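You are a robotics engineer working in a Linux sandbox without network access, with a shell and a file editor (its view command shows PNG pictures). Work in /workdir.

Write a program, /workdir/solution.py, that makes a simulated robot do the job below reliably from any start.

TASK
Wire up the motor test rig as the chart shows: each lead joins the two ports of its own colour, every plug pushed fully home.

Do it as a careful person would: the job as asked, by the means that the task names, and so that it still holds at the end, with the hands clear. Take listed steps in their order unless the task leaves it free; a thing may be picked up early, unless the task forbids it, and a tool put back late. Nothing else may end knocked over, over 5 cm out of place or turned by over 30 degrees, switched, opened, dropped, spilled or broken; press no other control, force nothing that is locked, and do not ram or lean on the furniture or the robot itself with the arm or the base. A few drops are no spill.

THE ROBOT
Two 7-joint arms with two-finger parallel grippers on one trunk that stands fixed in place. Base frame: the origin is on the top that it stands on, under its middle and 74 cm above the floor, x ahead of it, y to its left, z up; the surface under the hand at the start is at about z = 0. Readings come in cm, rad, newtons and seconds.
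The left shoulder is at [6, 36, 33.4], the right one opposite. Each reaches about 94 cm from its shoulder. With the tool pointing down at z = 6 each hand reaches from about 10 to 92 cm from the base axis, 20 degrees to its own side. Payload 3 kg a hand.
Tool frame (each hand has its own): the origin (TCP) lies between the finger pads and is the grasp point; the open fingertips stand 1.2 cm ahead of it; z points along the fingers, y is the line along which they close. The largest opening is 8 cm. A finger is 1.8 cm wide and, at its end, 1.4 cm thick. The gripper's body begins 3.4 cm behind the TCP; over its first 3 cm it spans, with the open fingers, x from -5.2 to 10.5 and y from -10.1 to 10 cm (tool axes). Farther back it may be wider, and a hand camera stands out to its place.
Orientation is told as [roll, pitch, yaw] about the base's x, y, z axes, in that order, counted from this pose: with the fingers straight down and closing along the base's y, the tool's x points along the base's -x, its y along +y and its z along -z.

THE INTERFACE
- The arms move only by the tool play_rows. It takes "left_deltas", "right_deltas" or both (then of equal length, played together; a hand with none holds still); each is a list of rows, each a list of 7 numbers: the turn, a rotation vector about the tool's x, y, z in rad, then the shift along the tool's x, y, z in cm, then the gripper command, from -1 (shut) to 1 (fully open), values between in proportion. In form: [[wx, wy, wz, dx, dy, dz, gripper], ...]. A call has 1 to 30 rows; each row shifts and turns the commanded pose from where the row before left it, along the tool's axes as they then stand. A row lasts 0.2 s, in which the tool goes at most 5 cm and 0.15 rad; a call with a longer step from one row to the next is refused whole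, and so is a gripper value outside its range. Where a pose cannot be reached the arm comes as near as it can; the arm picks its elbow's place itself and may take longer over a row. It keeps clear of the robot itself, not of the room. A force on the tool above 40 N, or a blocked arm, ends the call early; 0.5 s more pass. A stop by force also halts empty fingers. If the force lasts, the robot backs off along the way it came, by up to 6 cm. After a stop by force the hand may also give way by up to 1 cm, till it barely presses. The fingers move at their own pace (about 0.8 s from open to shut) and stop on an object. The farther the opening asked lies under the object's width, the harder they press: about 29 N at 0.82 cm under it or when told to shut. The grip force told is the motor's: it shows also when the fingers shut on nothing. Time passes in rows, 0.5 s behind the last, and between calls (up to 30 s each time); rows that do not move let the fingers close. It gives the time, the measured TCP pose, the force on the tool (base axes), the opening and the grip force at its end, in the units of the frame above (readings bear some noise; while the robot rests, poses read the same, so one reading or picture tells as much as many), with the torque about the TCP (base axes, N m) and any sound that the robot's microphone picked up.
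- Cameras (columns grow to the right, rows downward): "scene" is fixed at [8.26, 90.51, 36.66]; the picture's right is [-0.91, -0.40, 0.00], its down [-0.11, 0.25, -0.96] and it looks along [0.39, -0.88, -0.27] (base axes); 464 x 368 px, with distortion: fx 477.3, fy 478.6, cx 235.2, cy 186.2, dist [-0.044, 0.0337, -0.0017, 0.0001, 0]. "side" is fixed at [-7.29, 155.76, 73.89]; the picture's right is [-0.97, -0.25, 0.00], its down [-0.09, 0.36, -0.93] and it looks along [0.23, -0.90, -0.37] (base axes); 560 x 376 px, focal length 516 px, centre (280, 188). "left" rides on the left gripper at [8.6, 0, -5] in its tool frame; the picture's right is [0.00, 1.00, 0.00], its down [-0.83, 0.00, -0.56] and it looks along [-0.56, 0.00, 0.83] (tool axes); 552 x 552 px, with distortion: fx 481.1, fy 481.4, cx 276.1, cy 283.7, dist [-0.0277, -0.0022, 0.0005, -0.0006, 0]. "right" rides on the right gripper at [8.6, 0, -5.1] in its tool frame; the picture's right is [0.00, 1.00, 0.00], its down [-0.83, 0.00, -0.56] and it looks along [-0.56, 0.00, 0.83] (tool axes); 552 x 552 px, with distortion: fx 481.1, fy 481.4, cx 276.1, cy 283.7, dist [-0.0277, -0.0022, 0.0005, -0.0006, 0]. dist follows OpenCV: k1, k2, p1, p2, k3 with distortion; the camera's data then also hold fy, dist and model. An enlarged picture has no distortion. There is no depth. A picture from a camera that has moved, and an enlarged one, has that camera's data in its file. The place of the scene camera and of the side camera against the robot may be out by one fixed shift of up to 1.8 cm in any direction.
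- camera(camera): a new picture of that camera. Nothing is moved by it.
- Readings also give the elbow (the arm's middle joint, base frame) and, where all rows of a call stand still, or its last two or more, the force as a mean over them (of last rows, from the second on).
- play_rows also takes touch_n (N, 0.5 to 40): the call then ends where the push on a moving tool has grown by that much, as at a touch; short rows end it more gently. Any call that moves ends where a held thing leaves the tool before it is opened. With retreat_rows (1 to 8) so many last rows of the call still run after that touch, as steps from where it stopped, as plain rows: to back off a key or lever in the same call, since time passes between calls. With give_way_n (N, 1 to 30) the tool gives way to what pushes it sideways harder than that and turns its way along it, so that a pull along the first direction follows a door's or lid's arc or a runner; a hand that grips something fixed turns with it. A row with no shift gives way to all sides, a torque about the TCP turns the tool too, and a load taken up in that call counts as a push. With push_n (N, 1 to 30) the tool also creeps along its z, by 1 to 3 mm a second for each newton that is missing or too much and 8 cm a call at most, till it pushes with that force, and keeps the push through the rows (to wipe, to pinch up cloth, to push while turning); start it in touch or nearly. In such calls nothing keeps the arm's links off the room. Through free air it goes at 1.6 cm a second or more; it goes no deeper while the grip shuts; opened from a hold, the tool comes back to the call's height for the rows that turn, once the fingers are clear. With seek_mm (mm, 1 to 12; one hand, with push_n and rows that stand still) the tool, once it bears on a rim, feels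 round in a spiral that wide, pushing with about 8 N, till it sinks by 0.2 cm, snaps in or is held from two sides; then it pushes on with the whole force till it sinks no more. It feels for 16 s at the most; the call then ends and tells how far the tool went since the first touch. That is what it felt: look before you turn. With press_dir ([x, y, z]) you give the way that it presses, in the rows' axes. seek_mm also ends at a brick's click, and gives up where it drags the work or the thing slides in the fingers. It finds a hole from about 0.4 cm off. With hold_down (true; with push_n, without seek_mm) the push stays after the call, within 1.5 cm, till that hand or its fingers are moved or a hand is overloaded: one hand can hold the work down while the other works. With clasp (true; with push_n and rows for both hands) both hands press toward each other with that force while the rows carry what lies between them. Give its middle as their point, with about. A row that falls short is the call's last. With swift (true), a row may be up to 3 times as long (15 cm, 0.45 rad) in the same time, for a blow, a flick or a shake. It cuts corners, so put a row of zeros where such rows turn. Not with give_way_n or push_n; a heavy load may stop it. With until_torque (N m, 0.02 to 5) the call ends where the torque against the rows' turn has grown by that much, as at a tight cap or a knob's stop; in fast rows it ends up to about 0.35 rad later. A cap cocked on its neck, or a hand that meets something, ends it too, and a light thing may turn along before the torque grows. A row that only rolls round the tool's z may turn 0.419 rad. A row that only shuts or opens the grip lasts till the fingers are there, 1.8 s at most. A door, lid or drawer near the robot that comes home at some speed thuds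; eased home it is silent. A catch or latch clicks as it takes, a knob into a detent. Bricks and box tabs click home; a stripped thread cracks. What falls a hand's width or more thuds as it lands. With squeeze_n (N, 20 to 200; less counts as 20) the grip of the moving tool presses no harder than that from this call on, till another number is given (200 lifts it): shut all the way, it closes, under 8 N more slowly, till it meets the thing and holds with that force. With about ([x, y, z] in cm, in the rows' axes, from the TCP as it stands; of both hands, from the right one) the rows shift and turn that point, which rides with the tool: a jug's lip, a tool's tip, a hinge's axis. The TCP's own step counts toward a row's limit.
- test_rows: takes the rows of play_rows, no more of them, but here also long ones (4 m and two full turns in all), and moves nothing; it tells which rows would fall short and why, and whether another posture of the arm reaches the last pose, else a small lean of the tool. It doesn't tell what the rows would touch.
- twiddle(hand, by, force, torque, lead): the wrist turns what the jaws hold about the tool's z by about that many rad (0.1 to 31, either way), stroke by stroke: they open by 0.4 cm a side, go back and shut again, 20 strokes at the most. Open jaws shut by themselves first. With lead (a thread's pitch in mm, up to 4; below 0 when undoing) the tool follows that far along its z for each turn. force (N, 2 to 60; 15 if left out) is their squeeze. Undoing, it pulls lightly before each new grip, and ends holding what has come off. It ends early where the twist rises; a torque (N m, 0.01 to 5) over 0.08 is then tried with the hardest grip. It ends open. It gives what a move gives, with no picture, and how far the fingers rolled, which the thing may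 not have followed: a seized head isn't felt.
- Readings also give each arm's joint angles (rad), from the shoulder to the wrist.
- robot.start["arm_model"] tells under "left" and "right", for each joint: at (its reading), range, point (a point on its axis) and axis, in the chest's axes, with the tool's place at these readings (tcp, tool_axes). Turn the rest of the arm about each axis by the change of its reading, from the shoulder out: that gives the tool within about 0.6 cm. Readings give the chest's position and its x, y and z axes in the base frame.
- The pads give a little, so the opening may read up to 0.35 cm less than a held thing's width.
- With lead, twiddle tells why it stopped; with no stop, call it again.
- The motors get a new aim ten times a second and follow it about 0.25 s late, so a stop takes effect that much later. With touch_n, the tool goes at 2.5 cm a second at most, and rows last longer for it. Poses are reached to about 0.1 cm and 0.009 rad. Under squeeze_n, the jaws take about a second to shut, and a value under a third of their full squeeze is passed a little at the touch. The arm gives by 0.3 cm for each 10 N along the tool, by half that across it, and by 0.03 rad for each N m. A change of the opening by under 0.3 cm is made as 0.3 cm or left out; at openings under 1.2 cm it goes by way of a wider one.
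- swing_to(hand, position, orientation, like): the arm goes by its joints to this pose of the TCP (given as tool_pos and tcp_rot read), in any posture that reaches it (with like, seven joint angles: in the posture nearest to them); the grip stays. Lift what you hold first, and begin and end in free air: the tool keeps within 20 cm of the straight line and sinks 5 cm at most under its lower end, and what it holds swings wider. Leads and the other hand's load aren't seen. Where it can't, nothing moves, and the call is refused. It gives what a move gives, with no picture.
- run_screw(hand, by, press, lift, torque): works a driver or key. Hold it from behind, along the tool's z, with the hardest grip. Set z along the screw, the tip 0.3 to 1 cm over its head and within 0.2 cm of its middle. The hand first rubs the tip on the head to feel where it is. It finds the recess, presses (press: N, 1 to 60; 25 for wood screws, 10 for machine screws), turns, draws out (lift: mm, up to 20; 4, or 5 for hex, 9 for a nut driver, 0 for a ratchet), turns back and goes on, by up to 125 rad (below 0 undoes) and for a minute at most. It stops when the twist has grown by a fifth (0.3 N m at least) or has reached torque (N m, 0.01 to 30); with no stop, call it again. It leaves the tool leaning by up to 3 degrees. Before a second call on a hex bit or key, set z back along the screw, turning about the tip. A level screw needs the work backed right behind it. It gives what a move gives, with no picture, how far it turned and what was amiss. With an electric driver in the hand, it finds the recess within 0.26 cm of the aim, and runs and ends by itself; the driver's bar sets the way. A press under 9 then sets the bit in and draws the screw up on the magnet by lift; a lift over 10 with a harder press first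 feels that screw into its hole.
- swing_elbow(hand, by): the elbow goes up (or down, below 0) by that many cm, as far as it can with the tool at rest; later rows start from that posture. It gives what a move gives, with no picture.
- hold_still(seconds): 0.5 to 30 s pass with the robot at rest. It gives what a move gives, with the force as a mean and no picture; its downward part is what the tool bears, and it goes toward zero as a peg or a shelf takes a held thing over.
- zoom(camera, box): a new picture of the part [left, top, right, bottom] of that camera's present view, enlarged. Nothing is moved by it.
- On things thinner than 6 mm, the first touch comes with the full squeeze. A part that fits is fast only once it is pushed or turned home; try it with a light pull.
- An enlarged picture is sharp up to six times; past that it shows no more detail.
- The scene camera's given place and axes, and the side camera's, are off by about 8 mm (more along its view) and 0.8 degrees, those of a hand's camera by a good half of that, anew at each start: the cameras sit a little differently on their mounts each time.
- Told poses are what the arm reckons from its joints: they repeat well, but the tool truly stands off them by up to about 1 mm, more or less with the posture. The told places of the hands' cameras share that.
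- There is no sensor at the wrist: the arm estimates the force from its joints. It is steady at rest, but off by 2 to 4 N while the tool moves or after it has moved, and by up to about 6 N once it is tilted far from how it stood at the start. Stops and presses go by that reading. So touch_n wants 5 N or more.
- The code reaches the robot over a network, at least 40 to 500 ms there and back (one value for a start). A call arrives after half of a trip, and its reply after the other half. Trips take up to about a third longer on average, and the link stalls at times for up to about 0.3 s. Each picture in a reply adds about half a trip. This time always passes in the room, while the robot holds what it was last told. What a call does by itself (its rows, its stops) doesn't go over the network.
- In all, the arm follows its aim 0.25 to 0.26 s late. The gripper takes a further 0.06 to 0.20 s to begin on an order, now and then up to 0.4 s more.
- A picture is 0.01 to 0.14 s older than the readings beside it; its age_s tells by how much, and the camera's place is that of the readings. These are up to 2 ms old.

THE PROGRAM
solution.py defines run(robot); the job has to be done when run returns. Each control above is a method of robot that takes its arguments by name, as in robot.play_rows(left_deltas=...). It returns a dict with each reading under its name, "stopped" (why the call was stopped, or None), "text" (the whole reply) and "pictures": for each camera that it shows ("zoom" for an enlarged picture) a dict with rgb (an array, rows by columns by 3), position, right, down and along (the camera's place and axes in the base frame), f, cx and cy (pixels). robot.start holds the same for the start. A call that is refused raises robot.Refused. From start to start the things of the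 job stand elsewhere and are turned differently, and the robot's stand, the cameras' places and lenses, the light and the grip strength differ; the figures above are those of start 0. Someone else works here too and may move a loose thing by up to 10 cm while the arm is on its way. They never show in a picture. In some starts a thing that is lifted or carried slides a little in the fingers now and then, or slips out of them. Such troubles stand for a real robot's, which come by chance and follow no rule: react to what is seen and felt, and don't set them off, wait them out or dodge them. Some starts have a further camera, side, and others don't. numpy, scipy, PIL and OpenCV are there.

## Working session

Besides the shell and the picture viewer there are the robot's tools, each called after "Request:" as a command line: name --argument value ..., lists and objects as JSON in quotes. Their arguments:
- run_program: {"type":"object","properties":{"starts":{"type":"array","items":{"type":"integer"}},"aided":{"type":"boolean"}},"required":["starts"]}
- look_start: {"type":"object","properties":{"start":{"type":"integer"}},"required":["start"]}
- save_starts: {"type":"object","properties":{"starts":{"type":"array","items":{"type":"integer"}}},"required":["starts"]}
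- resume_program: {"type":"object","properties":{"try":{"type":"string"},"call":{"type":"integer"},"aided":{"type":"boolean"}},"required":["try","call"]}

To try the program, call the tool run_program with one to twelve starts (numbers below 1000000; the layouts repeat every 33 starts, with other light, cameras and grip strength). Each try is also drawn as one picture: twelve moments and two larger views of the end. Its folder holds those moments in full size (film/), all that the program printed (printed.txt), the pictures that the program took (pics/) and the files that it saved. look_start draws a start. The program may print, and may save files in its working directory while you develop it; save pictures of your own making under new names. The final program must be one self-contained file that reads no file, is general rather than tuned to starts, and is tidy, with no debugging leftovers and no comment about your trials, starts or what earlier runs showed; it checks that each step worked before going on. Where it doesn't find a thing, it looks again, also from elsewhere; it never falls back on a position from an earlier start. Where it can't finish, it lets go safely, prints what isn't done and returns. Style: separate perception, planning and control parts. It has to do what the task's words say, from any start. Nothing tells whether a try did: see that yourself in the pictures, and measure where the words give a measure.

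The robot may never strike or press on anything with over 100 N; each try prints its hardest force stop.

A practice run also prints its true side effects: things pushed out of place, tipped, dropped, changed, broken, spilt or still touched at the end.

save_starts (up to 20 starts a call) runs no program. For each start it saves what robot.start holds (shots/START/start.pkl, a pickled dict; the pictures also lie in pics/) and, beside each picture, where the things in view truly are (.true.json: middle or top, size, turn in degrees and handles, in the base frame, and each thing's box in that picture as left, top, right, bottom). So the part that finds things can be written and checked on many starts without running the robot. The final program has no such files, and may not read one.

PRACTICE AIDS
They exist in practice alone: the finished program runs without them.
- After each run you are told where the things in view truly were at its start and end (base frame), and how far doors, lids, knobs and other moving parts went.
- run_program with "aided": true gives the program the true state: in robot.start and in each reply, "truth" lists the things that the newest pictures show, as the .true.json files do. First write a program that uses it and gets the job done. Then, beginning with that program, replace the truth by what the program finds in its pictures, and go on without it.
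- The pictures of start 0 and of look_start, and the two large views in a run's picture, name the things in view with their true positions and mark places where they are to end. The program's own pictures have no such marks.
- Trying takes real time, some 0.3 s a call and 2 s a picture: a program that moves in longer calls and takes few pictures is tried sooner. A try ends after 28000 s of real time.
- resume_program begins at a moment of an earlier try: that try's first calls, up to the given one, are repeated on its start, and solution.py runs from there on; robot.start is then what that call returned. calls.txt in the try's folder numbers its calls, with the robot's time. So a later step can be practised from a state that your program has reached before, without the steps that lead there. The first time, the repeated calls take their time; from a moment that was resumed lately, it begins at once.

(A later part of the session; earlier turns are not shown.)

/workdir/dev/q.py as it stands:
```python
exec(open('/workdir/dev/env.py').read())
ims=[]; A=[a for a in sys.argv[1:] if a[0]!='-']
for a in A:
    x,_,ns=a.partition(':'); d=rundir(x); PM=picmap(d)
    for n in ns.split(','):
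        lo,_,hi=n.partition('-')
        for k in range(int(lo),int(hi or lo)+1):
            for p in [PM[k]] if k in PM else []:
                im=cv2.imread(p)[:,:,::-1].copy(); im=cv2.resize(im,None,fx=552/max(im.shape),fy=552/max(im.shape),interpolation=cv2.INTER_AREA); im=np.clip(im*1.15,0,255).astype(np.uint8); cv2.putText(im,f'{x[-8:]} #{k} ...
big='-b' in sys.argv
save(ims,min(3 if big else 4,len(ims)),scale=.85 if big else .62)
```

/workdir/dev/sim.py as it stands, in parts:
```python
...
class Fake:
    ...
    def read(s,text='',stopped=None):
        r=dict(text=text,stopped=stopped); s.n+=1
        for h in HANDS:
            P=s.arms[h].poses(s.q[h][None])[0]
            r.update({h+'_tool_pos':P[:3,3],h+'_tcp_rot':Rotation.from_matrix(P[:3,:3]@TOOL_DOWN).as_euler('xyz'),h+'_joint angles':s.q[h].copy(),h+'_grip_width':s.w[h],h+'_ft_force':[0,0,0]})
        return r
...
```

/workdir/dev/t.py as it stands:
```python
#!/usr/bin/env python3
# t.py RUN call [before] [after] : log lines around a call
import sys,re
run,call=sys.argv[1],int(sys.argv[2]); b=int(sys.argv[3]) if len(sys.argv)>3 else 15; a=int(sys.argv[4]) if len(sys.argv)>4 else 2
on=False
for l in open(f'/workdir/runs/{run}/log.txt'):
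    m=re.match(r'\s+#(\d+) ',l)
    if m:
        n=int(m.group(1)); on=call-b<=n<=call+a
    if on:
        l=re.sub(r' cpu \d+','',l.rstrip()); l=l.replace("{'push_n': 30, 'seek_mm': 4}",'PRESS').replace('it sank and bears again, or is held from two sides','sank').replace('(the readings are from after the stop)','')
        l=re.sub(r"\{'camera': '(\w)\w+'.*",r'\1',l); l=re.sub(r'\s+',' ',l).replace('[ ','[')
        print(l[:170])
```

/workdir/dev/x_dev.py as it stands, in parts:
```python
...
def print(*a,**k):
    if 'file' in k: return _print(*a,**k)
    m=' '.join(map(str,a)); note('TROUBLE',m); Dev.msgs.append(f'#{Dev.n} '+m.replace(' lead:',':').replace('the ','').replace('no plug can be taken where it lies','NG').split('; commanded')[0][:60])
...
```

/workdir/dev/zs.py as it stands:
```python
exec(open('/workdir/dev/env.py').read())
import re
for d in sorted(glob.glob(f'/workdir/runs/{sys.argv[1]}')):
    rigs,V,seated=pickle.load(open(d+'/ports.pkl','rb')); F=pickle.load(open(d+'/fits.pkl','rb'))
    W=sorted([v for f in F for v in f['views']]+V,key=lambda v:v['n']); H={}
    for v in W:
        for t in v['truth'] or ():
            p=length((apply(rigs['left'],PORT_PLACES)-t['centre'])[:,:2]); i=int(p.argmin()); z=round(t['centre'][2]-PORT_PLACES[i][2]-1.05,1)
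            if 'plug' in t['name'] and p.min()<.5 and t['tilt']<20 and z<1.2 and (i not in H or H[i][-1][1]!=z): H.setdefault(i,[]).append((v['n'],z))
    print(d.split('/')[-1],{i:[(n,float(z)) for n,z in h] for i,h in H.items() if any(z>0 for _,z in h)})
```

```bash
cd /workdir && for r in 073_start{1,3,4,9,13,14} 074_start{5,12,20,24,25,27,15}; do echo $r $(grep "^   port " runs/$r/log.txt | tail -12| tr -d '[]' | awk '{printf "%s:%s/%s ", $2,$3,$4}'); done; cat src/b_things.py src/c_vision.py
```

```text
073_start1 0:0.05/0.56 3:-0.03/0.64 1:0.12/0.62 4:0.08/0.72 2:0.11/0.59 5:0.06/0.64 9:0.04/0.68 8:0.06/0.72 10:0.18/0.57 7:0.07/0.59 11:-0.14/0.54 6:-0.1/0.55
073_start3 0:-0.02/0.53 3:-0.02/0.61 1:-0.01/0.68 4:0.06/0.68 2:0.04/0.53 5:0.02/0.59 9:-0.01/0.64 8:0.03/0.7 10:0.07/0.49 7:0.45/0.58 11:0.24/0.53 6:-0.16/0.58
073_start4 0:0.07/0.47 3:0.03/0.5 1:0.09/0.5 4:0.07/0.61 2:0.05/0.61 5:0.05/0.53 9:0.03/0.61 8:0.05/0.7 10:0.07/0.54 7:0.05/0.51 11:-0.15/0.57 6:-0.21/0.5
073_start9 0:-0.05/0.56 3:-0.04/0.66 1:0.01/0.66 4:0.05/0.73 2:-0./0.64 5:-0./0.64 9:0.02/0.63 8:0.05/0.62 10:0.11/0.58 7:0.02/0.56 11:0.23/0.58 6:-0.12/0.56
073_start13 0:0.01/0.6 3:0.02/0.59 1:0./0.74 4:0.06/0.72 2:0.04/0.7 5:0.04/0.73 9:-0.05/0.63 8:0.07/0.7 10:0.22/0.61 7:0.08/0.57 11:-0.02/0.54 6:0./0.63
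073_start14 0:0./0.65 3:-0.01/0.68 1:0.04/0.7 4:0.04/0.65 2:0.05/0.65 5:0.03/0.7 9:0.03/0.7 8:0.05/0.65 10:0.05/0.57 7:0.16/0.62 11:0.04/0.62 6:0.02/0.58
074_start5 0:0.06/0.58 3:0.08/0.56 1:0.3/0.63 4:0.56/0.59 2:0.02/0.59 5:0.06/0.6 9:0.12/0.64 8:0.14/0.76 10:0.09/0.61 7:0.14/0.53 11:-0.11/0.56 6:-0.11/0.58
074_start12 0:0.02/0.59 3:-0.02/0.6 1:0.06/0.7 4:-0./0.73 2:0.03/0.64 5:0.02/0.74 9:0.02/0.68 8:-0.01/0.76 10:0.02/0.6 7:0.03/0.66 11:-0.01/0.62 6:-0.03/0.64
074_start20 0:-0.07/0.62 3:-0.02/0.63 1:-0.01/0.71 4:-0.05/0.69 2:-0./0.69 5:-0./0.64 9:-0.06/0.66 8:-0./0.75 10:-0.08/0.6 7:0.02/0.57 11:-0.04/0.61 6:-0.12/0.54
074_start24 0:-0./0.57 3:0.01/0.67 1:0.06/0.69 4:0.04/0.73 2:0.06/0.61 5:0./0.66 9:-0.06/0.59 8:0.02/0.73 10:0.21/0.52 7:-0./0.62 11:-0.04/0.56 6:-0.05/0.52
074_start25 0:-0.04/0.63 3:-0.04/0.66 1:0.13/0.65 4:0.06/0.7 2:0.91/0.54 5:0.01/0.67 9:-0.01/0.59 8:0.05/0.7 10:0.24/0.54 7:0.02/0.56 11:0.26/0.55 6:0.3/0.52
074_start27 0:-0.01/0.57 3:-0.03/0.55 1:0.05/0.71 4:0.03/0.68 2:0.11/0.62 5:0.38/0.56 9:-0.03/0.57 8:0.02/0.65 10:-0.02/0.53 7:-0.02/0.51 11:-0.06/0.54 6:-0.13/0.57
074_start15 11:-0.1/0.53 0:0.07/0.62 3:0.1/0.58 1:0.1/0.73 4:0.03/0.71 2:0.11/0.67 5:0./0.61 9:0.07/0.64 8:0.06/0.74 10:0.13/0.58 7:0.04/0.61 11:-0.06/0.49
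# =============================================================================
# The things of the job
# =============================================================================

FINGERTIP, PAD = 1.2, 1.8
CABLE_LENGTH = 22.0
DISC_RADIUS = 1.07
BLADE_WIDTH, BLADE_THICKNESS = 0.8, 0.25
COLOURS = ("blue", "yellow", "orange", "white", "red", "black")     # so each lead leans over filled ports

# The ports' usual colours and their places on the rig, whose origin lies on the table.
PORTS = [("blue", (2.82, -5.94, 2.65)), ("yellow", (0, -5.94, 2.65)), ("orange", (-2.82, -5.94, 2.65)),
         ("blue", (2.82, 0, 2.65)), ("yellow", (0, 0, 2.65)), ("orange", (-2.82, 0, 2.65)),
         ("black", (2.11, 6.65, 2.65)), ("red", (-1.52, 6.65, 2.65)), ("white", (-4.84, 3.33, 2.65)),
         ("white", (-10.37, 3.02, 2.15)), ("red", (-8.57, 12.88, 2.96)), ("black", (-8.57, 15.29, 2.96))]
PORT_PLACES = np.array([place for _, place in PORTS])

# Low and high corners of the rig's parts.
RIG_PLATE = ((-12.7, -12.2, 0), (5.2, 17.8, 0.5))
RIG_PARTS = [((-4.2, -7.2, 0), (4.2, -4.7, 2.65)),      # motor terminals
             ((-3.0, -11.4, 0), (4.1, -7.2, 4.1)),      # motor
             ((-3.2, -11.8, 0), (-2.7, -7.2, 4.5)),     # its mount
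             ((-4.7, -10.2, 1.6), (-3.2, -8.5, 3.3)),   # its pinion
             ((-4.3, -1.2, 0), (4.2, 7.9, 2.65)),       # controller
             ((-5.9, 1.5, 0), (-4.2, 5.1, 2.65)),       # its signal socket
             ((-2.4, 1.5, 0), (3.8, 5.2, 3.25)),        # its heat sink
             ((-11.6, 1.8, 0), (-8.9, 6.1, 2.15)),      # receiver
             ((-10.4, 11.6, 0), (3.9, 16.7, 3.1))]      # battery

CHART_WIDTH, CHART_HEIGHT, CHART_DEPTH, CHART_LEAN = 42.0, 26.5, 19.5, 25 * DEG


class PlugShape:
    """A plug's measures back from its tip. Its frame lies at the tip, with z along the pin
    and x along the wide side of a flat blade. It turns about its middle, or where fingers have it in the hold."""

    def __init__(self, colour, hold=None):
        self.colour, self.keyed = colour, colour == "white"
        self.pin_colour = "black" if self.keyed else "brass"
        self.pin, self.radius = (0.92, 0.6) if self.keyed else (1.38, 0.55)
        self.pin_radius = 0.125 if self.keyed else 0.2
        self.shoulder = self.pin + 2.47
        self.middle = (self.pin + self.shoulder) / 2
        self.neck = self.shoulder + 0.43
        self.end = self.neck + 0.43
        self.pivot = self.middle if hold is None else (hold[2, 3] - FINGERTIP + self.shoulder) / 2

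    @staticmethod
    def points(poses, *behind):
        return apply(poses, [(0, 0, -s) for s in behind])

    def centre(self, poses):
        return apply(poses, (0, 0, -self.middle))

    def nudge(self, values):
        """A shift along the plug's x, y and z, and a turn about x, y and maybe z through the pivot."""
        pivot = make_pose((0, 0, -self.pivot))
        return pivot @ small_pose(np.r_[values, 0][:6]) @ inverse(pivot)


def seated_pose(rig, port, shape):
    """A plug that is home in the port, its blade along the rig's y."""
    return rig @ make_pose(PORT_PLACES[port] - shape.pin * UP, np.array([(0, 1, 0), (1, 0, 0), (0, 0, -1)]))
# =============================================================================
# Perception
# =============================================================================

class View:
    """A picture with its camera. mount corrects the told place of a hand's camera, and
    balls (centres, radii) are parts of the robot that may be in the way. It shows about span cm across."""

    def __init__(self, picture, mount=np.eye(4), balls=((), ()), palette=None, span=42):
        axes = np.column_stack([picture["right"], picture["down"], picture["along"]])
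        self.told = make_pose(picture["position"], Rotation.from_matrix(axes).as_matrix())
        self.pose = self.told @ mount
        self.image = np.ascontiguousarray(picture["rgb"], np.float32)
        self.focal = np.array([picture["f"], picture.get("fy", picture["f"])])
        self.centre = np.array([picture["cx"], picture["cy"]])
        self.dist = picture.get("dist", (0, 0, 0, 0, 0))
        self.depth = self.ball_depths(self.local(np.reshape(balls[0], (-1, 3))), np.array(balls[1]))
        self.depth[:2] = self.depth[-2:] = self.depth[:, :2] = self.depth[:, -2:] = 0
        self.shares = palette.shares(self.image, span) if palette else {}

    @property
    def place(self):
        return self.pose[:3, 3]

    def local(self, points):
        return (np.asarray(points, float) - self.place) @ self.pose[:3, :3]

    def ball_depths(self, centres, radii):
        """For each pixel, the depth of the nearest ball that covers it."""
        size = self.image.shape[1::-1]
        pixels = np.stack(np.meshgrid(*(np.arange(1.5, n, 4) for n in size)), -1)
        rays = unit(np.dstack([(pixels - self.centre) / self.focal, np.ones(pixels.shape[:2])]))
        along = rays @ centres.T
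        covered = (along > 0) & (along ** 2 > (centres ** 2).sum(1) - radii ** 2)
        depths = np.min(np.where(covered, centres[:, 2], 1e3), -1, initial=1e3)
        return cv2.resize(np.float32(depths), size, interpolation=cv2.INTER_NEAREST)

    def scale(self, point):
        """Pixels to the cm at the point."""
        return self.focal[0] / max(self.local(point)[2], 1)

    def project(self, points):
        local = self.local(points)
        depth = np.maximum(local[..., 2], 1e-3)
        x, y = local[..., 0] / depth, local[..., 1] / depth
        k1, k2, p1, p2, k3 = self.dist
        r2 = np.minimum(x * x + y * y, 1.5)
        radial = 1 + r2 * (k1 + r2 * (k2 + r2 * k3))
        bent = np.stack([x * radial + 2 * p1 * x * y + p2 * (r2 + 2 * x * x),
                         y * radial + 2 * p2 * x * y + p1 * (r2 + 2 * y * y)], -1)
        return np.clip(bent * self.focal + self.centre, -1e4, 1e4)

    def shows(self, points):
        """Whether the points lie in the picture, and not behind the robot."""
        depth = self.local(points)[..., 2]
        return (depth > 1) & (depth < self.sample(points, self.depth))

    def sample(self, points, image=None):
        """The picture's (or another image's) values where the points appear."""
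        return lookup(self.image if image is None else image, self.project(points))


def lookup(image, pixels):
    places = np.asarray(pixels, np.float32).reshape(-1, 2)
    padded = np.resize(places, (len(places) // 512 + 1, 512, 2))
    values = cv2.remap(image, padded, None, cv2.INTER_LINEAR, borderMode=cv2.BORDER_REPLICATE)
    return values.reshape(-1, *image.shape[2:])[:len(places)].reshape(np.shape(pixels)[:-1] + image.shape[2:])


def ring(radius, count=40):
    return radius * np.array([flat(angle) for angle in np.arange(count) * 2 * np.pi / count])


def grid(low, high, step, height):
    """Points on a level plane; x grows with the rows and y with the columns."""
    x, y = np.meshgrid(*map(np.arange, low[:2], high[:2], np.broadcast_to(step, 2)), indexing="ij")
    return np.stack([x, y, np.full_like(x, height, float)], -1)
```

```bash
cd /workdir && grep -n "heard" runs/074_start5/log.txt | cut -c1-20,120-200 | tr '\n' ';' | cut -c1-1500; echo; python3 dev/t.py 074_start5 403 110 3 | cut -c1-140 | grep -v "zoom\|camera"
```

```text
114:   #91 t154 playrd: snap;188:   #148 t252 pla;267:   #207 t361 pla heard: snap;595:   #451 t796 pla;674:   #510 t897 plaard: snap;746:   #565 t984 planap;834:   #631 t1097 pleard: snap;918:   #696 t1203 plsnap;1001:   #756 t1327 pheard: snap;1079:   #817 t1433 p;1155:   #873 t1532 p snap;1229:   #930 t1630 p snap;

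 #293 t514 play r [37.66 -4.77 5.02] [1 -1 1] w 1.02 F [6. 4. 7.]
 caught True
 #294 t516 play r [37.66 -4.77 5.01] [1 -1 1] w 1.74 F [2. 2. 2.]
 #295 t517 play r [37.67 -4.75 5.05] [0 0 1] w 1.77 F [1. 4. 7.]
 #296 t518 play r [37.66 -4.72 5.03] [0 0 0] w 1.02 F [-0. 5. 7.]
> twist_home right
 #297 t520 play r [37.66 -4.73 5. ] [1 0 0] w 1.02 F [0. 1. 24.] {'push_n': 24, 'give_way_n': 2}
 #298 t524 play r [37.77 -4.73 5.01] [1 0 0] w 1.02 F [2. -1. 27.] {'push_n': 25}
 #299 t528 play r [37.78 -4.75 5.01] [1 0 0] w 1.02 F [1. -2. 25.] {'push_n': 25}
 #300 t529 play r [37.77 -4.74 5.03] [0 0 0] w 1.02 F [9. 4. 5.]
 #301 t530 play r [37.44 -4.96 8.31] [0 1 0] w 1.05 F [2. 1. -0.]
> measure_hold right . .
 fit 21 hold yellow tip [-0.09 -0.05 3.4 ] tilt [-2. 0.] abs 0 moved [-0.02 -0.07 -0.08] [-0.03 0.01] roll 0 fit 0.89
 disc [-0.07 -0.02 0. ]
 #304 t533 play r [37.71 -4.68 6.43] [0 1 0] w 1.05 F [1. 3. 2.]
 #305 t537 play r [37.64 -4.71 5.22] [0 2 0] w 1.02 F [3. 1. 4.] {'push_n': 10, 'seek_mm': 4} sank
> twist_home right
 #306 t539 play r [37.63 -4.71 5.04] [1 1 0] w 1.02 F [1. -1. 22.] {'push_n': 24, 'give_way_n': 2}
 #307 t543 play r [37.75 -4.77 5. ] [1 1 0] w 1.02 F [4. -2. 26.] {'push_n': 25}
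 #308 t546 play r [37.76 -4.77 5. ] [1 1 0] w 1.02 F [1. -1. 26.] {'push_n': 25}
> grip_anew right .
 #309 t548 play r [37.75 -4.76 5. ] [1 1 0] w 1.02 F [8. 3. 5.]
 #310 t549 play r [37.75 -4.76 5.01] [1 1 0] w 1.02 F [6. -2. 7.]
 #311 t551 play r [37.74 -4.77 5.01] [1 1 0] w 1.02 F [8. 12. 3.]
 #312 t552 play r [37.74 -4.77 5.01] [1 1 0] w 1.02 F [6. 7. 5.]
 caught True
 #313 t554 play r [37.73 -4.76 5.02] [1 1 0] w 1.74 F [0. 3. 3.]
 #314 t555 play r [37.7 -4.78 5.04] [0 1 1] w 1.74 F [4. 4. 7.]
 #315 t556 play r [37.65 -4.71 5.07] [0 1 1] w 1.05 F [2. 7. 6.]
> twist_home right
 #316 t558 play r [37.66 -4.76 5. ] [1 0 1] w 1.05 F [0. 3. 22.] {'push_n': 24, 'give_way_n': 2}
 #317 t562 play r [37.77 -4.74 4.98] [1 0 0] w 1.02 F [2. -0. 25.] {'push_n': 25}
 #318 t566 play r [37.78 -4.74 4.99] [1 0 0] w 1.02 F [2. 0. 25.] {'push_n': 25}
 #319 t567 play r [37.77 -4.74 5. ] [1 0 0] w 1.02 F [8. 6. 3.]
 #320 t569 play r [37.41 -4.97 8.26] [0 1 0] w 1.05 F [1. 2. 0.]
> measure_hold right . .
 fit 22 hold yellow tip [-0.18 -0. 3.42] tilt [-3. 1.] abs 0 moved [-0.03 -0.03 0.03] [-0.06 0.01] roll 0 fit 0.85
 disc [0. 0. 0.]
 #323 t574 play r [37.8 -4.64 6.49] [0 3 0] w 1.05 F [0. 2. 0.]
 #324 t580 play r [37.68 -4.71 5.29] [0 3 0] w 1.02 F [2. 3. 4.] {'push_n': 10, 'seek_mm': 4} sank
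> twist_home right
 #325 t582 play r [37.68 -4.7 5.06] [1 3 0] w 1.02 F [3. 2. 20.] {'push_n': 24, 'give_way_n': 2}
 #326 t586 play r [37.78 -4.75 5.04] [1 3 0] w 1.02 F [4. -0. 26.] {'push_n': 25}
 #327 t589 play r [37.78 -4.76 5.04] [1 3 -1] w 1.02 F [1. -1. 24.] {'push_n': 25}
> grip_anew right .
 #328 t590 play r [37.77 -4.75 5.05] [1 2 0] w 1.02 F [7. 5. 5.]
 #329 t592 play r [37.77 -4.74 5.05] [1 3 0] w 1.02 F [7. -5. 8.]
 #330 t593 play r [37.77 -4.75 5.05] [1 3 0] w 1.02 F [6. 10. 4.]
 #331 t594 play r [37.75 -4.76 5.05] [1 3 0] w 1.02 F [5. 5. 6.]
 caught True
 #332 t596 play r [37.74 -4.76 5.06] [1 3 0] w 1.74 F [0. 2. 1.]
 #333 t598 play r [37.72 -4.73 5.07] [0 0 0] w 1.74 F [4. 4. 7.]
 #334 t599 play r [37.67 -4.68 5.07] [0 1 0] w 1.02 F [1. 6. 7.]
> twist_home right
 #335 t601 play r [37.66 -4.69 5.03] [0 0 0] w 1.02 F [-0. 2. 23.] {'push_n': 24, 'give_way_n': 2}
 #336 t605 play r [37.76 -4.76 5. ] [1 0 0] w 1.02 F [-1. -0. 26.] {'push_n': 25}
 #337 t608 play r [37.76 -4.76 5.01] [1 0 0] w 1.02 F [4. 1. 23.] {'push_n': 25}
 #338 t609 play r [37.76 -4.76 5.01] [0 0 0] w 1.02 F [5. 5. 8.]
 #339 t611 play r [37.51 -4.91 7.71] [0 1 1] w 1.05 F [1. 2. 1.]
TROUBLE yellow lead: the plug did not snap in
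 SNAP recover
> recover
> set_down left
> set_down right
 #343 t613 play r [37.61 -6.85 7.7 ] [0 1 0] w 1.02 F [2. 3. 3.]
 #344 t615 swin r [36.4 -12.3 10.74] [-4 5 19] w 1.02 F [2. 2. 1.]
 #345 t616 swin r [37.78 -20.64 9.94] [0 0 0] w 1.02 F [0. 2. 1.]
 #346 t618 play r [37.75 -22.69 3.92] [0 0 0] w 1.02 F [1. 2. 2.]
 #347 t620 play r [37.74 -22.68 3.93] [0 0 0] w 1.74 F [1. 2. 1.]
 #348 t621 play r [37.71 -22.74 6.11] [0 0 0] w 1.74 F [1. 3. 0.]
 #349 t622 play r [37.79 -22.76 9.09] [0 0 0] w 1.74 F [1. 4. 0.]
 #350 t624 play r [37.79 -22.75 9.07] [0 0 0] w 5.94 F [1. 4. 1.]
 set down at [37.78 -22.09 5.72]
 #351 t626 swin r [43.24 -30.81 30.45] [1 -1 56] w 5.94 F [2. 1. 1.]
 #352 t628 swin r [37. -37.02 44.04] [0 0 90] w 5.94 F [0. 2. 0.]
> check_ports
 #353 t630 play l [37.02 36.97 44.01] [0 0 -90] w 7.98 F [-1. -1. -1.]
 #354 t632 swin l [40.44 21.48 36.19] [1 0 -55] w 7.98 F [-1. -0. 0.]
 #355 t635 swin l [31.21 2.78 24.97] [0 0 -11] w 7.98 F [-0. -2. -0.]
 #356 t636 swin l [26.71 -0.67 22.02] [0 0 0] w 7.98 F [1. -1. -1.]
 #358 t639 swin l [29.47 5.08 22. ] [0 0 -50] w 7.98 F [-2. -1. -1.]
 #360 t641 swin l [35.64 6.75 22.01] [0 0 -100] w 7.98 F [-1. -1. -0.]
 #362 t644 swin l [37.01 37.03 44.07] [0 0 -90] w 7.98 F [-1. -2. -0.]
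 port 0 [0.04 0.59]
 port 3 [-0.01 0.6 ]
 port 1 [0.14 0.7 ]
> connect yellow>4
> pick_up yellow>4
> choose_pick yellow>4
 #363 t646 play r [37.04 -37.01 44.02] [0 0 90] w 7.95 F [0. 2. 1.]
 #364 t648 swin r [42.19 -27.77 32.97] [14 17 35] w 7.95 F [0. 2. -0.]
 #365 t650 swin r [42.12 -22.12 25.03] [0 34 0] w 7.95 F [1. -1. -1.]
 #369 t654 swin r [39.49 -23.66 18.12] [6 4 68] w 7.95 F [3. 3. -0.]
 #370 t655 swin r [38.22 -23.57 17.07] [0 0 87] w 7.95 F [2. 2. 2.]
 fit 23 rest yellow [38.35 -17.62 0.54] slope -1 moved [-0.01 0.02 -0.1 ] [-0.02 0.01] roll 0 fit 0.91 | err [0.05 -0.02 -0.06] 88
 no useful pick; picks: 0 state 0
 #372 t658 swin r [41.17 -23.44 17.15] [0 0 89] w 7.95 F [2. 2. 1.]
 fit 24 rest yellow [41.39 -17.52 0.69] slope 20 moved [0.05 -0.02 -0.09] [0.33 0.09] roll -1 fit 0.42 | err [3.09 0.08 0.09] 88
> rearrange yellow>4 .
> pinch_up yellow>4 . .
 #374 t661 swin r [36.97 -37.02 44.02] [0 0 90] w 7.95 F [1. 4. 0.]
 #375 t662 play l [37.03 37.01 44.02] [0 0 -90] w 3.54 F [-1. -3. -0.]
 #376 t665 swin l [42.02 -2.02 19.66] [-16 26 161] w 3.54 F [0. -2. -2.]
 #377 t667 swin l [42.23 -13.01 9.73] [0 16 140] w 3.54 F [-2. -0. -2.]
 #378 t668 swin l [42.11 -14.97 7.6 ] [1 16 136] w 3.54 F [-0. -2. -0.]
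 #379 t669 swin l [41.94 -17.53 4.72] [0 15 131] w 3.54 F [-0. -0. -1.]
 #380 t670 play l [42.25 -17.81 3.12] [0 15 131] w 3.24 F [-1. -1. -0.]
 #381 t672 play l [42.43 -18.05 1.89] [0 15 132] w 3.24 F [-1. -1. 2.] {'touch_n': 12}
 #382 t674 play l [42.51 -18.07 1.84] [0 15 132] w 0.24 F [0. 0. 1.]
 #383 t676 play l [40.71 -15.67 10.07] [0 15 132] w 0.24 F [1. -2. -2.]
> set_down left
 #384 t677 play l [39.66 -14.04 10.15] [0 15 132] w 0.24 F [-1. -2. -1.]
 #385 t679 swin l [37.63 -14.38 10.17] [0 0 152] w 0.24 F [1. -2. -2.]
 #386 t681 swin l [35.5 -17.05 8.58] [-3 -2 -167] w 0.24 F [1. 0. -0.]
 #387 t682 swin l [35.3 -17.92 7.64] [0 0 -151] w 0.27 F [6. 8. -0.]
 #388 t684 play l [34.6 -19.64 2.53] [0 0 -150] w 0.27 F [11. 26. 21.]
TROUBLE yellow lead: the left hand did not get there (out of reach)
 SNAP recover
> recover
> set_down left
 #392 t688 play l [35.28 -19.11 3.16] [-1 0 -151] w 1.68 F [2. -1. 3.]
 #393 t690 play l [34.11 -20.1 4.04] [0 0 -150] w 1.71 F [8. 10. 5.]
 #394 t692 play l [34.52 -19.84 4.19] [0 0 -150] w 5.49 F [2. 2. 2.]
 #395 t695 play l [33.12 -20.74 12.83] [0 0 -149] w 5.49 F [0. -2. -3.]
 #396 t696 play l [33.12 -20.74 12.8 ] [0 0 -149] w 6.0 F [0. -2. -3.]
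 #397 t699 swin l [44.87 28.29 41.11] [-1 6 -101] w 6.0 F [-0. -1. -2.]
 #398 t700 swin l [37. 36.99 44.06] [0 0 -90] w 6.0 F [-1. -2. -1.]
> set_down right
> check_ports
 #399 t701 play l [36.99 37. 44.01] [0 0 -90] w 7.98 F [-2. -1. -0.]
 #400 t704 swin l [40.41 21.52 36.17] [1 1 -55] w 7.98 F [-0. 0. -0.]
 #401 t706 swin l [31.23 2.87 24.99] [0 0 -11] w 7.98 F [-1. -1. -0.]
 #402 t708 swin l [26.71 -0.74 22.06] [0 0 0] w 7.98 F [1. 0. 0.]
 #404 t710 swin l [29.47 5.15 22.01] [0 0 -50] w 7.98 F [-0. -2. -1.]
 #406 t713 swin l [35.63 6.81 22.03] [0 0 -100] w 7.98 F [-2. -2. -0.]
```

```bash
cd /workdir && cat dev/pz.py; python3 dev/pz.py 074_start27:5 074_start27:2 074_start5:1 074_start5:4 074_start25:2 074_start25:6
```

```text
exec(open('/workdir/dev/env.py').read())
ims=[]
for a in sys.argv[1:]:
    r,i=a.split(':'); i=int(i)
    rigs,V,seated=pickle.load(open(rundir(r)+'/ports.pkl','rb'))
    for v in V[-3:]:
        v=unpack(v); p=apply(rigs['left'],PORT_PLACES[i]); u=v.project(p+UP); h=v.scale(p)*4
        M=np.array([[150/h,0,150-u[0]*150/h],[0,150/h,150-u[1]*150/h]]); ims.append(cv2.warpAffine(v.image,M,(300,300),flags=cv2.INTER_CUBIC))
save(ims,3)
```

View /workdir/dev/a.png

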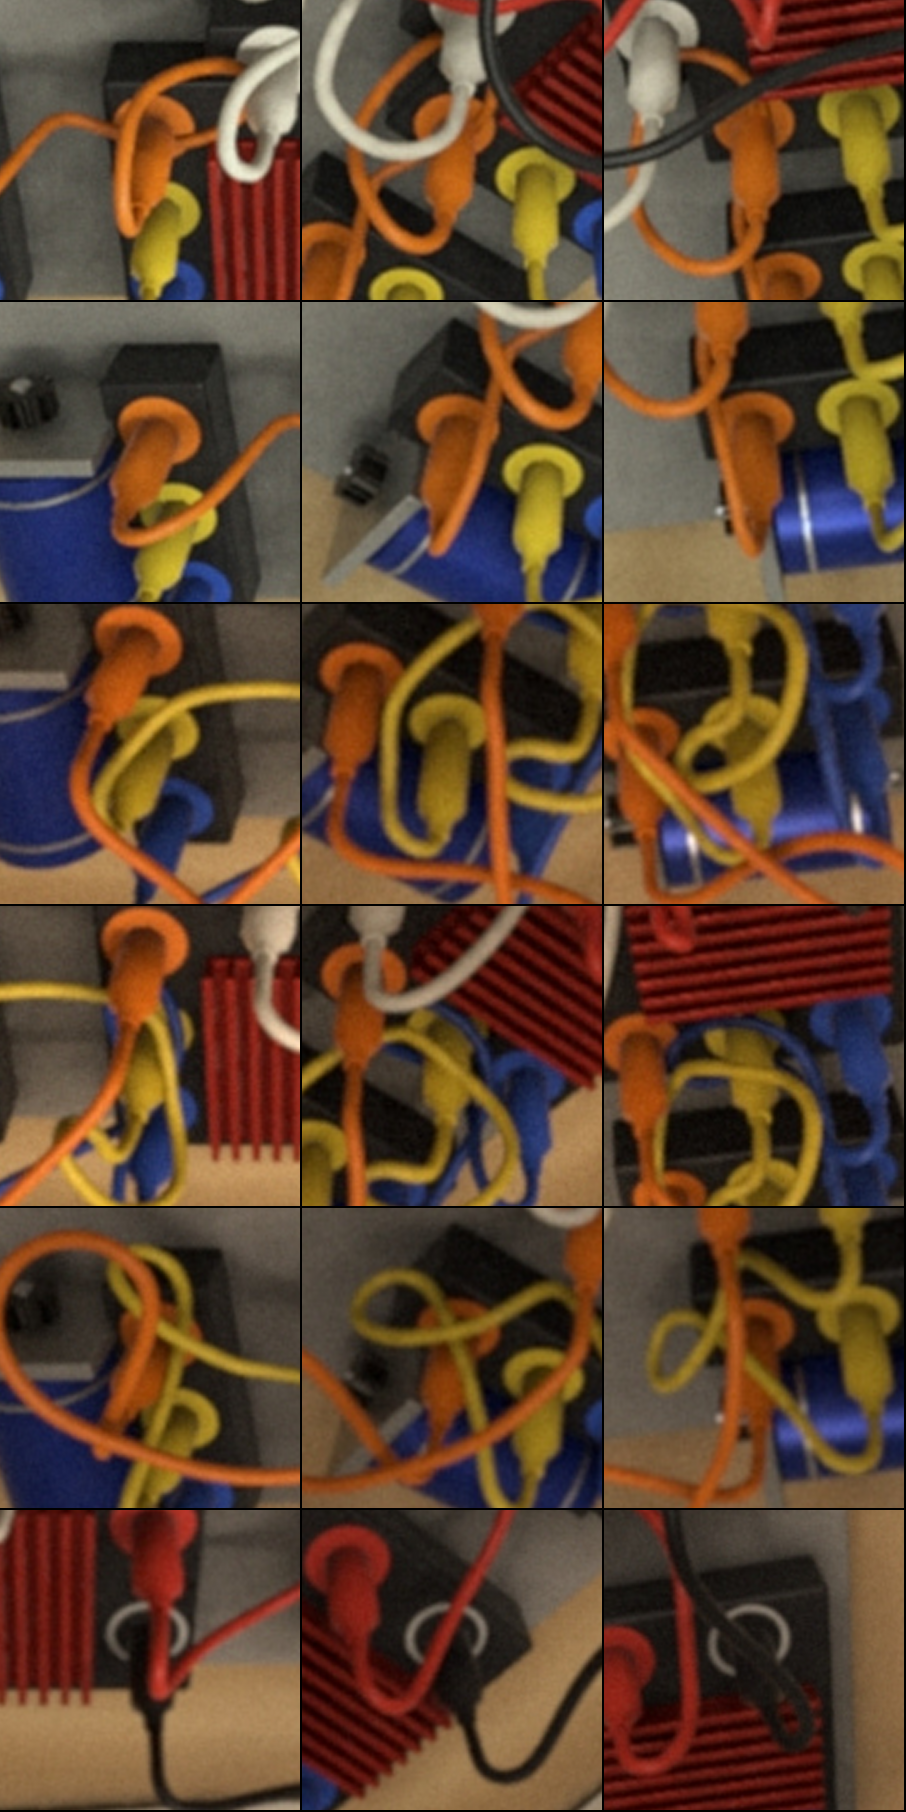

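```bash
cd /workdir && python3 dev/t.py 074_start5 293 32 0 | cut -c1-150 | tail -32; python3 dev/q.py 074_start5:270-290,302-303,321-322,340-342,389-391
```

```text
> grip_anew right .
 #271 t465 play r [37.61 -4.74 5.32] [1 -7 1] w 1.08 F [1. 4. 6.]
 #272 t466 play r [37.61 -4.72 5.32] [1 -7 0] w 1.08 F [3. -0. 6.]
 #273 t467 play r [37.56 -4.79 5.32] [1 -7 1] w 1.08 F [5. 12. 2.]
 #274 t469 play r [37.56 -4.77 5.32] [1 -7 1] w 1.08 F [3. 5. 5.]
 caught True
 #275 t470 play r [37.56 -4.77 5.31] [1 -7 1] w 1.68 F [-0. 3. 1.]
 #276 t471 play r [37.66 -4.88 5.07] [-1 1 0] w 1.68 F [1. 2. 0.]
 #277 t472 play r [37.67 -4.74 5.1 ] [0 0 0] w 1.08 F [1. 5. 1.]
> twist_home right
 #278 t475 play r [37.65 -4.71 5.02] [0 0 0] w 1.08 F [1. 2. 22.] {'push_n': 24, 'give_way_n': 2}
 #279 t479 play r [37.75 -4.71 5.01] [0 0 0] w 1.02 F [0. -1. 27.] {'push_n': 25}
 #280 t482 play r [37.76 -4.73 5.02] [0 0 0] w 1.02 F [2. 0. 23.] {'push_n': 25}
 #281 t483 play r [37.75 -4.72 5.02] [0 0 0] w 1.02 F [7. 4. 9.]
 #282 t485 play r [37.52 -4.95 8.58] [-1 1 0] w 1.05 F [0. 3. -0.]
> measure_hold right . .
 #283 zoom r
 fit 20 hold yellow tip [-0.04 -0.03 3.47] tilt [-0. 1.] abs 0 moved [-0.02 -0.05 -0.28] [-0.01 0.01] roll 0 fit 0.87
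 #284 zoom r
 disc [-0.07 -0.01 0. ]
 #285 t490 play r [37.62 -4.72 6.47] [0 0 1] w 1.02 F [3. 2. 2.]
 #286 t500 play r [37.56 -4.78 5.24] [1 0 1] w 1.02 F [-0. 3. 4.] {'push_n': 10, 'seek_mm': 4} sank
> twist_home right
 #287 t502 play r [37.6 -4.76 5. ] [1 0 1] w 1.02 F [-1. 2. 22.] {'push_n': 24, 'give_way_n': 2}
 #288 t506 play r [37.73 -4.71 5. ] [2 0 0] w 1.05 F [1. 2. 25.] {'push_n': 25}
 #289 t509 play r [37.75 -4.72 5. ] [2 0 1] w 1.05 F [0. 3. 24.] {'push_n': 25}
> grip_anew right .
 #290 t510 play r [37.72 -4.74 5.02] [1 -1 1] w 1.02 F [6. 4. 7.]
 #291 t511 play r [37.72 -4.72 5.02] [1 -1 1] w 1.02 F [8. -2. 9.]
 #292 t513 play r [37.66 -4.78 5.02] [2 -1 1] w 1.02 F [5. 12. 5.]
 #293 t514 play r [37.66 -4.77 5.02] [1 -1 1] w 1.02 F [6. 4. 7.]
 caught True
```

View /workdir/dev/a.png

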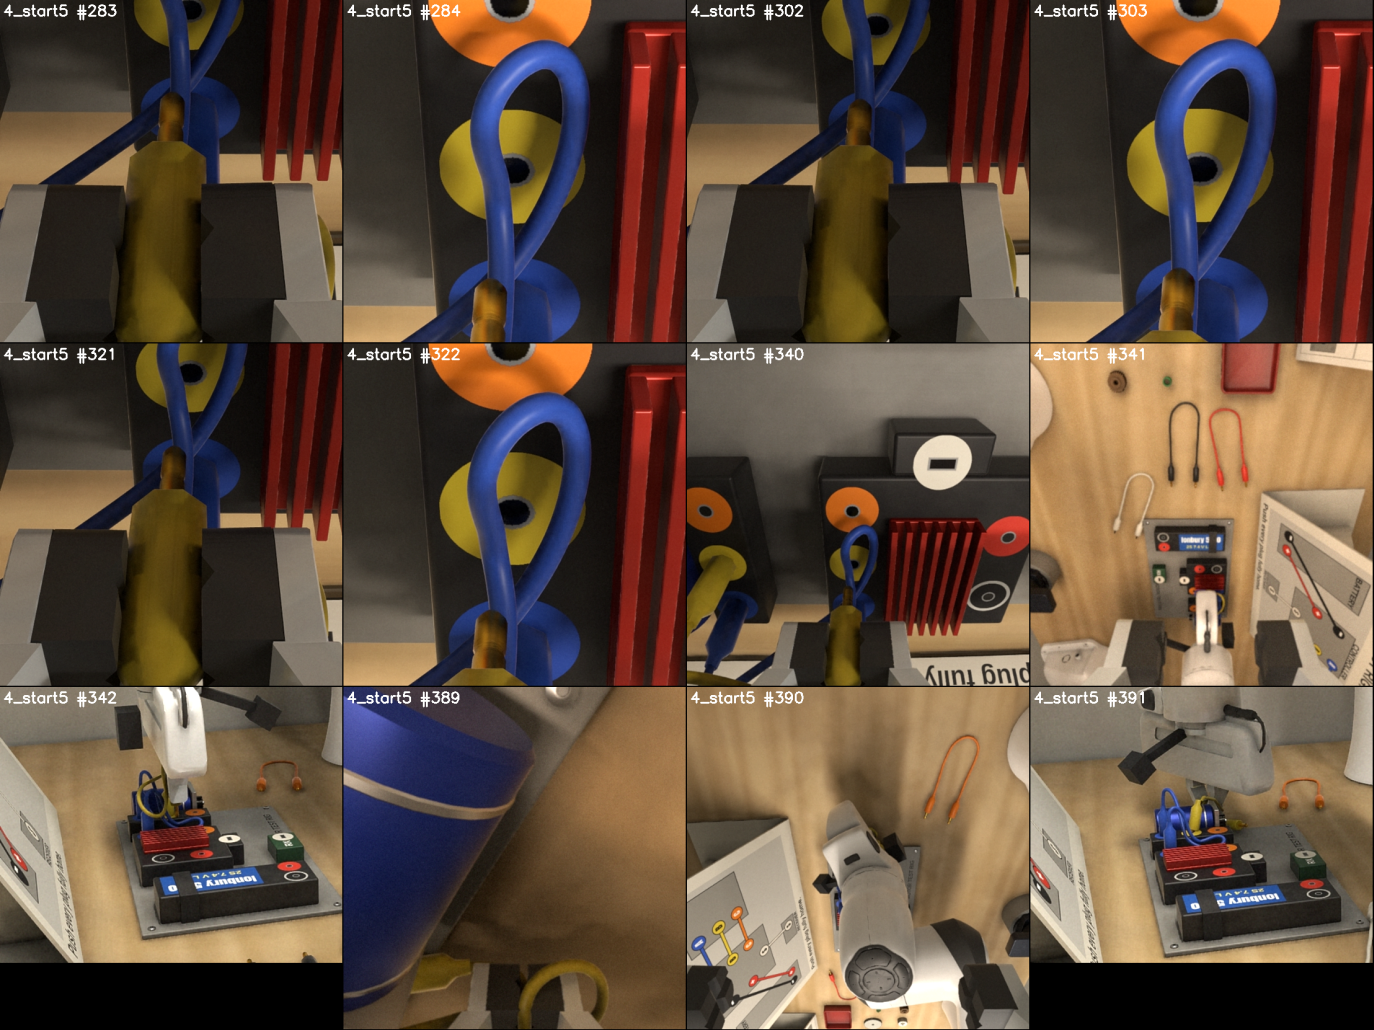

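```bash
cd /workdir && cat > dev/t52.py <<'E'
import re,glob,sys,numpy as np
Z=[2.65]*9+[2.15,2.96,2.96]
for d in sorted(glob.glob('/workdir/runs/07[34]_*')):
    out=[]; tip=None; L=open(d+'/log.txt').read().splitlines()
    for i,l in enumerate(L):
        m=re.search(r'> plug_in \w+ (\w+)>(\d+)',l)
        if m: col,port=m[1],int(m[2])
        m=re.search(r'fit \d+ (hold|blade) \w+ tip \[([^\]]*)\].* fit ([\d.]+)',l)
        if m and float(m[3])>.4: tip=np.array(m[2].split(),float)
        if 'heard: snap' in l and col!='white':
            p=np.array(re.search(r'\[([^\]]*)\]',l)[1].split(),float); rp=np.radians(np.array(re.findall(r'\[([^\]]*)\]',l)[1].split(),float))
            from scipy.spatial.transform import Rotation as R
            z=p[2]+(R.from_euler('xyz',rp).as_matrix()@np.diag([-1,1,-1])@tip)[2]
            out.append(f'{port}:{z-Z[port]+1.38:.2f}')
    print(d[-11:],' '.join(out))
E
python3 dev/t52.py; python3 dev/zs.py '073*'
```

```text
/073_start1 0:-0.28 3:0.08 1:-0.21 4:-0.06 1:-0.43 2:-0.11 5:0.07 10:-0.18 7:-0.05 11:0.15 11:-0.78 6:0.05
073_start13 0:-0.17 0:-0.38 3:0.05 1:-0.16 4:-0.02 2:-0.15 5:0.14 10:0.06 7:0.08 11:-0.08 6:0.15
073_start14 0:-0.15 3:0.09 1:-0.31 4:0.12 2:0.05 5:0.15 10:-0.09 7:0.01 11:0.23 6:0.17
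073_start15 0:-0.32 3:0.06 1:-0.29 4:0.00 10:-0.25 7:0.09 11:-0.16 6:0.16 2:-0.15
/073_start3 0:-0.11 3:-0.01 1:-0.05 4:0.14 2:-0.12 5:0.05 10:0.05 7:0.18 11:0.14 6:0.14
/073_start4 0:-0.98 3:0.06 1:-0.33 4:-0.07 2:0.06 5:0.06 10:-0.02 7:-0.02 11:-0.10 6:-0.05
/073_start6 0:-0.40 3:0.12 1:0.16 4:0.02 2:-0.14 2:0.08 10:-0.09 7:0.14 11:-0.13 6:-0.06
/073_start9 1:-0.08 4:-0.01 2:-0.01 5:-0.06 10:-0.12 7:0.16 11:0.14 6:0.01 0:0.08 3:0.07
074_start12 0:-0.08 3:0.13 1:-0.15 4:0.03 2:-0.06 5:0.02 10:-0.06 7:0.07 7:-0.03 11:-0.13 6:0.17
074_start15 0:-0.35 3:0.12 1:0.01 4:0.13 2:0.03 5:-0.01 10:0.00 7:0.00 11:-0.07
074_start20 0:-0.04 3:0.04 1:-0.05 4:0.03 2:-0.04 5:0.03 10:0.02 7:-0.04 11:0.11 6:0.04
074_start24 0:-0.17 3:0.05 1:-0.31 4:0.08 2:0.09 5:-0.01 10:-0.11 10:0.05 7:0.02 11:-0.05 6:0.07
074_start25 0:-0.38 3:0.04 1:-0.32 4:0.02 2:0.06 5:-0.06 10:-0.23 7:-0.06 11:-0.53 6:0.05
074_start27 0:-0.46 3:0.17 1:-0.54 4:0.10 2:-0.08 5:-0.84 10:0.03 7:-0.02 11:-0.17 6:-0.16
/074_start5 0:0.12 3:-0.02 1:0.03 4:-0.05 2:0.03 5:0.14 10:0.03 7:0.20 11:-0.06 6:0.23
/074_start6 0:-0.23 3:0.01 1:0.11 2:-0.32 5:0.06 10:-0.24 7:-0.06 11:-0.27 6:0.01 1:-0.32
073_start1 {1: [(218, 0.0), (238, 0.1), (339, 0.0)]}
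073_start13 {}
073_start14 {}
073_start15 {2: [(1077, 0.1), (1092, 0.2), (1205, 0.3)]}
073_start3 {7: [(769, 0.3)]}
073_start4 {}
073_start6 {}
073_start9 {}
```

```bash
cd /workdir && python3 dev/t.py 074_start6 228 14 0 | grep -v "zoom\|camera" | cut -c1-170; echo ....; python3 dev/t.py 074_start6 316 42 0 | grep -v "zoom\|camera" | cut -c1-130; python3 dev/q.py 074_start6:215-231,245-252,316-318,377-379 >/dev/null
```

```text
 #214 t350 swin r [20.13 -7.74 25.02] [0 34 0] w 8.01 F [1. -1. -1.]
 #218 t354 swin r [21.27 -7.74 19.82] [15 6 84] w 8.01 F [-0. 0. -0.]
 #219 t357 swin r [19.87 -5.42 17.09] [0 0 172] w 8.01 F [1. -1. 0.]
 fit 15 rest yellow [13.71 -4.85 0.76] slope -18 moved [0.29 -0.03 0.17] [-0.31 0.06] roll 0 fit 0.88 | err [0.01 0.05 -0.04] 74
 no useful pick; picks: 0 state 0
 #221 t360 swin r [19.57 -4.2 17.36] [0 0 113] w 8.01 F [-2. -1. 0.]
 #222 t362 swin r [19.03 -2.85 17.59] [0 0 50] w 8.01 F [-0. -1. 0.]
 fit 16 rest yellow [23.08 0.92 1.81] slope 22 moved [0.67 -0.4 -0.39] [0.38 -0.18] roll 1 fit 0.39
> rearrange yellow>4 .
> pinch_up yellow>4 . .
 #224 t365 play r [19.03 -2.85 17.59] [0 0 50] w 3.47 F [-0. -1. 0.]
 #225 t367 swin r [16.46 -3.43 5.38] [0 0 28] w 3.47 F [1. 0. 0.]
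 #226 t368 play r [16.41 -3.36 3.73] [0 0 28] w 3.16 F [-2. -0. 1.]
 #227 t370 play r [16.4 -3.43 2.32] [0 0 28] w 3.16 F [1. -0. 2.] {'touch_n': 12}
 #228 t372 play r [16.4 -3.43 2.33] [0 0 28] w 0.0 F [1. -0. 2.]
TROUBLE yellow lead: the grasp missed
 SNAP recover
....
 #274 t442 play l [17.5 -11.76 4.69] [0 0 -150] w 5.51 F [1. -1. -1.]
 #275 t444 play l [17.52 -11.72 13.69] [0 0 -150] w 5.51 F [1. 0. 0.]
 #276 t446 play l [17.52 -11.74 13.69] [0 0 -150] w 6.0 F [1. 0. 0.]
 set down at [17.97 -11.46 4.34]
 #277 t448 swin l [37.04 36.96 44.04] [0 0 -90] w 6.0 F [1. -1. 0.]
TROUBLE yellow lead: no plug can be taken where it lies
> recover
> set_down left
> set_down right
> check_ports
 #278 t449 play l [37.03 36.98 43.98] [0 0 -90] w 8.01 F [2. -0. 1.]
 #279 t452 swin l [32.52 14.41 33.75] [-1 -1 -48] w 8.01 F [2. -1. -1.]
 #280 t454 swin l [16.63 4.14 22.03] [0 0 0] w 8.01 F [2. 1. 0.]
 #282 t457 swin l [22.68 8.52 22.21] [0 0 -62] w 8.01 F [1. -0. 0.]
 #283 t459 swin l [25.55 11.61 22. ] [0 0 -100] w 8.01 F [-1. 0. 0.]
 #285 t461 swin l [36.96 36.98 43.98] [0 0 -90] w 8.01 F [0. 0. 1.]
 port 0 [0.03 0.66]
 port 3 [0.01 0.65]
 port 1 [0.15 0.77]
> connect yellow>4
> pick_up yellow>4
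> choose_pick yellow>4
 #286 t463 swin r [31.82 -16.38 31.9 ] [13 17 61] w 8.01 F [0. -2. 0.]
 #287 t465 swin r [21.33 -8.64 25. ] [0 34 40] w 8.01 F [0. -1. 1.]
 #291 t469 swin r [22.73 -9.01 24.34] [19 9 96] w 8.01 F [-0. 0. -0.]
 #292 t471 swin r [25.34 -10.41 23.74] [7 -5 146] w 8.01 F [-1. 1. 0.]
 #293 t473 swin r [27.45 -12.19 23.47] [0 0 179] w 8.01 F [-2. 0. 0.]
 fit 19 rest yellow [17.45 -12.31 1. ] slope -16 moved [0.02 0.01 0.07] [-0.28 -0.01] roll 0 fit 0.87 | err [-0.05 0.09 -0. ] 75
 #295 t476 swin r [37. -37.04 44.02] [0 0 90] w 8.01 F [-1. 0. 1.]
 #296 t477 play l [37. 36.96 43.99] [0 0 -90] w 3.5 F [-0. 0. 0.]
 #297 t480 swin l [21.14 -3.83 14.12] [-8 -18 107] w 3.5 F [1. -0. 1.]
 #298 t482 swin l [17.53 -14.06 6.61] [8 -4 66] w 3.5 F [1. -0. 0.]
 fit 20 near yellow [17.55 -12.5 0.96] slope -17 moved [0. -0.17 0.13] [-0.01 -0. ] roll 0 fit [0.86] | err [0.05 -0.1 -0.04] 75
 #300 t483 play l [17.29 -13.81 2.99] [8 -5 67] w 2.01 F [1. 0. 1.]
 #301 t485 play l [17.23 -13.69 1.65] [8 -5 67] w 2.01 F [1. 1. 2.] {'touch_n': 12}
 #302 t486 play l [17.15 -13.69 1.65] [8 -5 67] w 1.02 F [0. -0. 0.]
 #303 t488 play l [19.87 -12.3 8.95] [8 -5 67] w 1.02 F [-1. 0. 1.]
> hand_over left yellow>4
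 #304 t491 swin l [15.95 -9.62 9.14] [4 -18 154] w 1.02 F [3. -1. 1.]
 #305 t494 swin l [20.78 -6.96 12.72] [-14 -16 -89] w 1.02 F [3. -0. -1.]
 #306 t495 swin l [22.85 -5.18 14.25] [-18 -13 -58] w 1.02 F [0. -0. -0.]
 #307 t496 play r [37.02 -37.01 44. ] [0 0 90] w 4.0 F [-0. -0. 2.]
 #308 t498 swin r [33.28 -17.42 25.6 ] [46 14 29] w 4.0 F [2. -1. -0.]
 #309 t500 swin r [26.82 -11.13 16.46] [32 60 -17] w 4.0 F [1. -2. -0.]
 fit 21 over yellow [-1.22 0.01 0.84] slope 9 moved [-0.06 0.01 -0.02] [0.05 0.01] roll 0 fit 0.6
 #311 t502 play r [24.84 -8.63 14.78] [38 61 -14] w 4.0 F [1. -3. -1.]
 #312 t504 play r [24.05 -7.52 14.22] [37 61 -14] w 4.0 F [0. -2. -1.] {'touch_n': 12}
 #313 t505 play r [24.12 -7.49 14.23] [37 61 -14] w 1.05 F [1. -2. -2.]
 #314 t506 play l [22.82 -5.22 14.2 ] [-18 -13 -57] w 2.98 F [1. -0. 0.]
 #315 t507 play l [23.75 -3.46 18.18] [-17 -14 -57] w 2.81 F [12. -5. -20.]
TROUBLE yellow lead: the left hand did not get there (out of reach)
 SNAP recover
```

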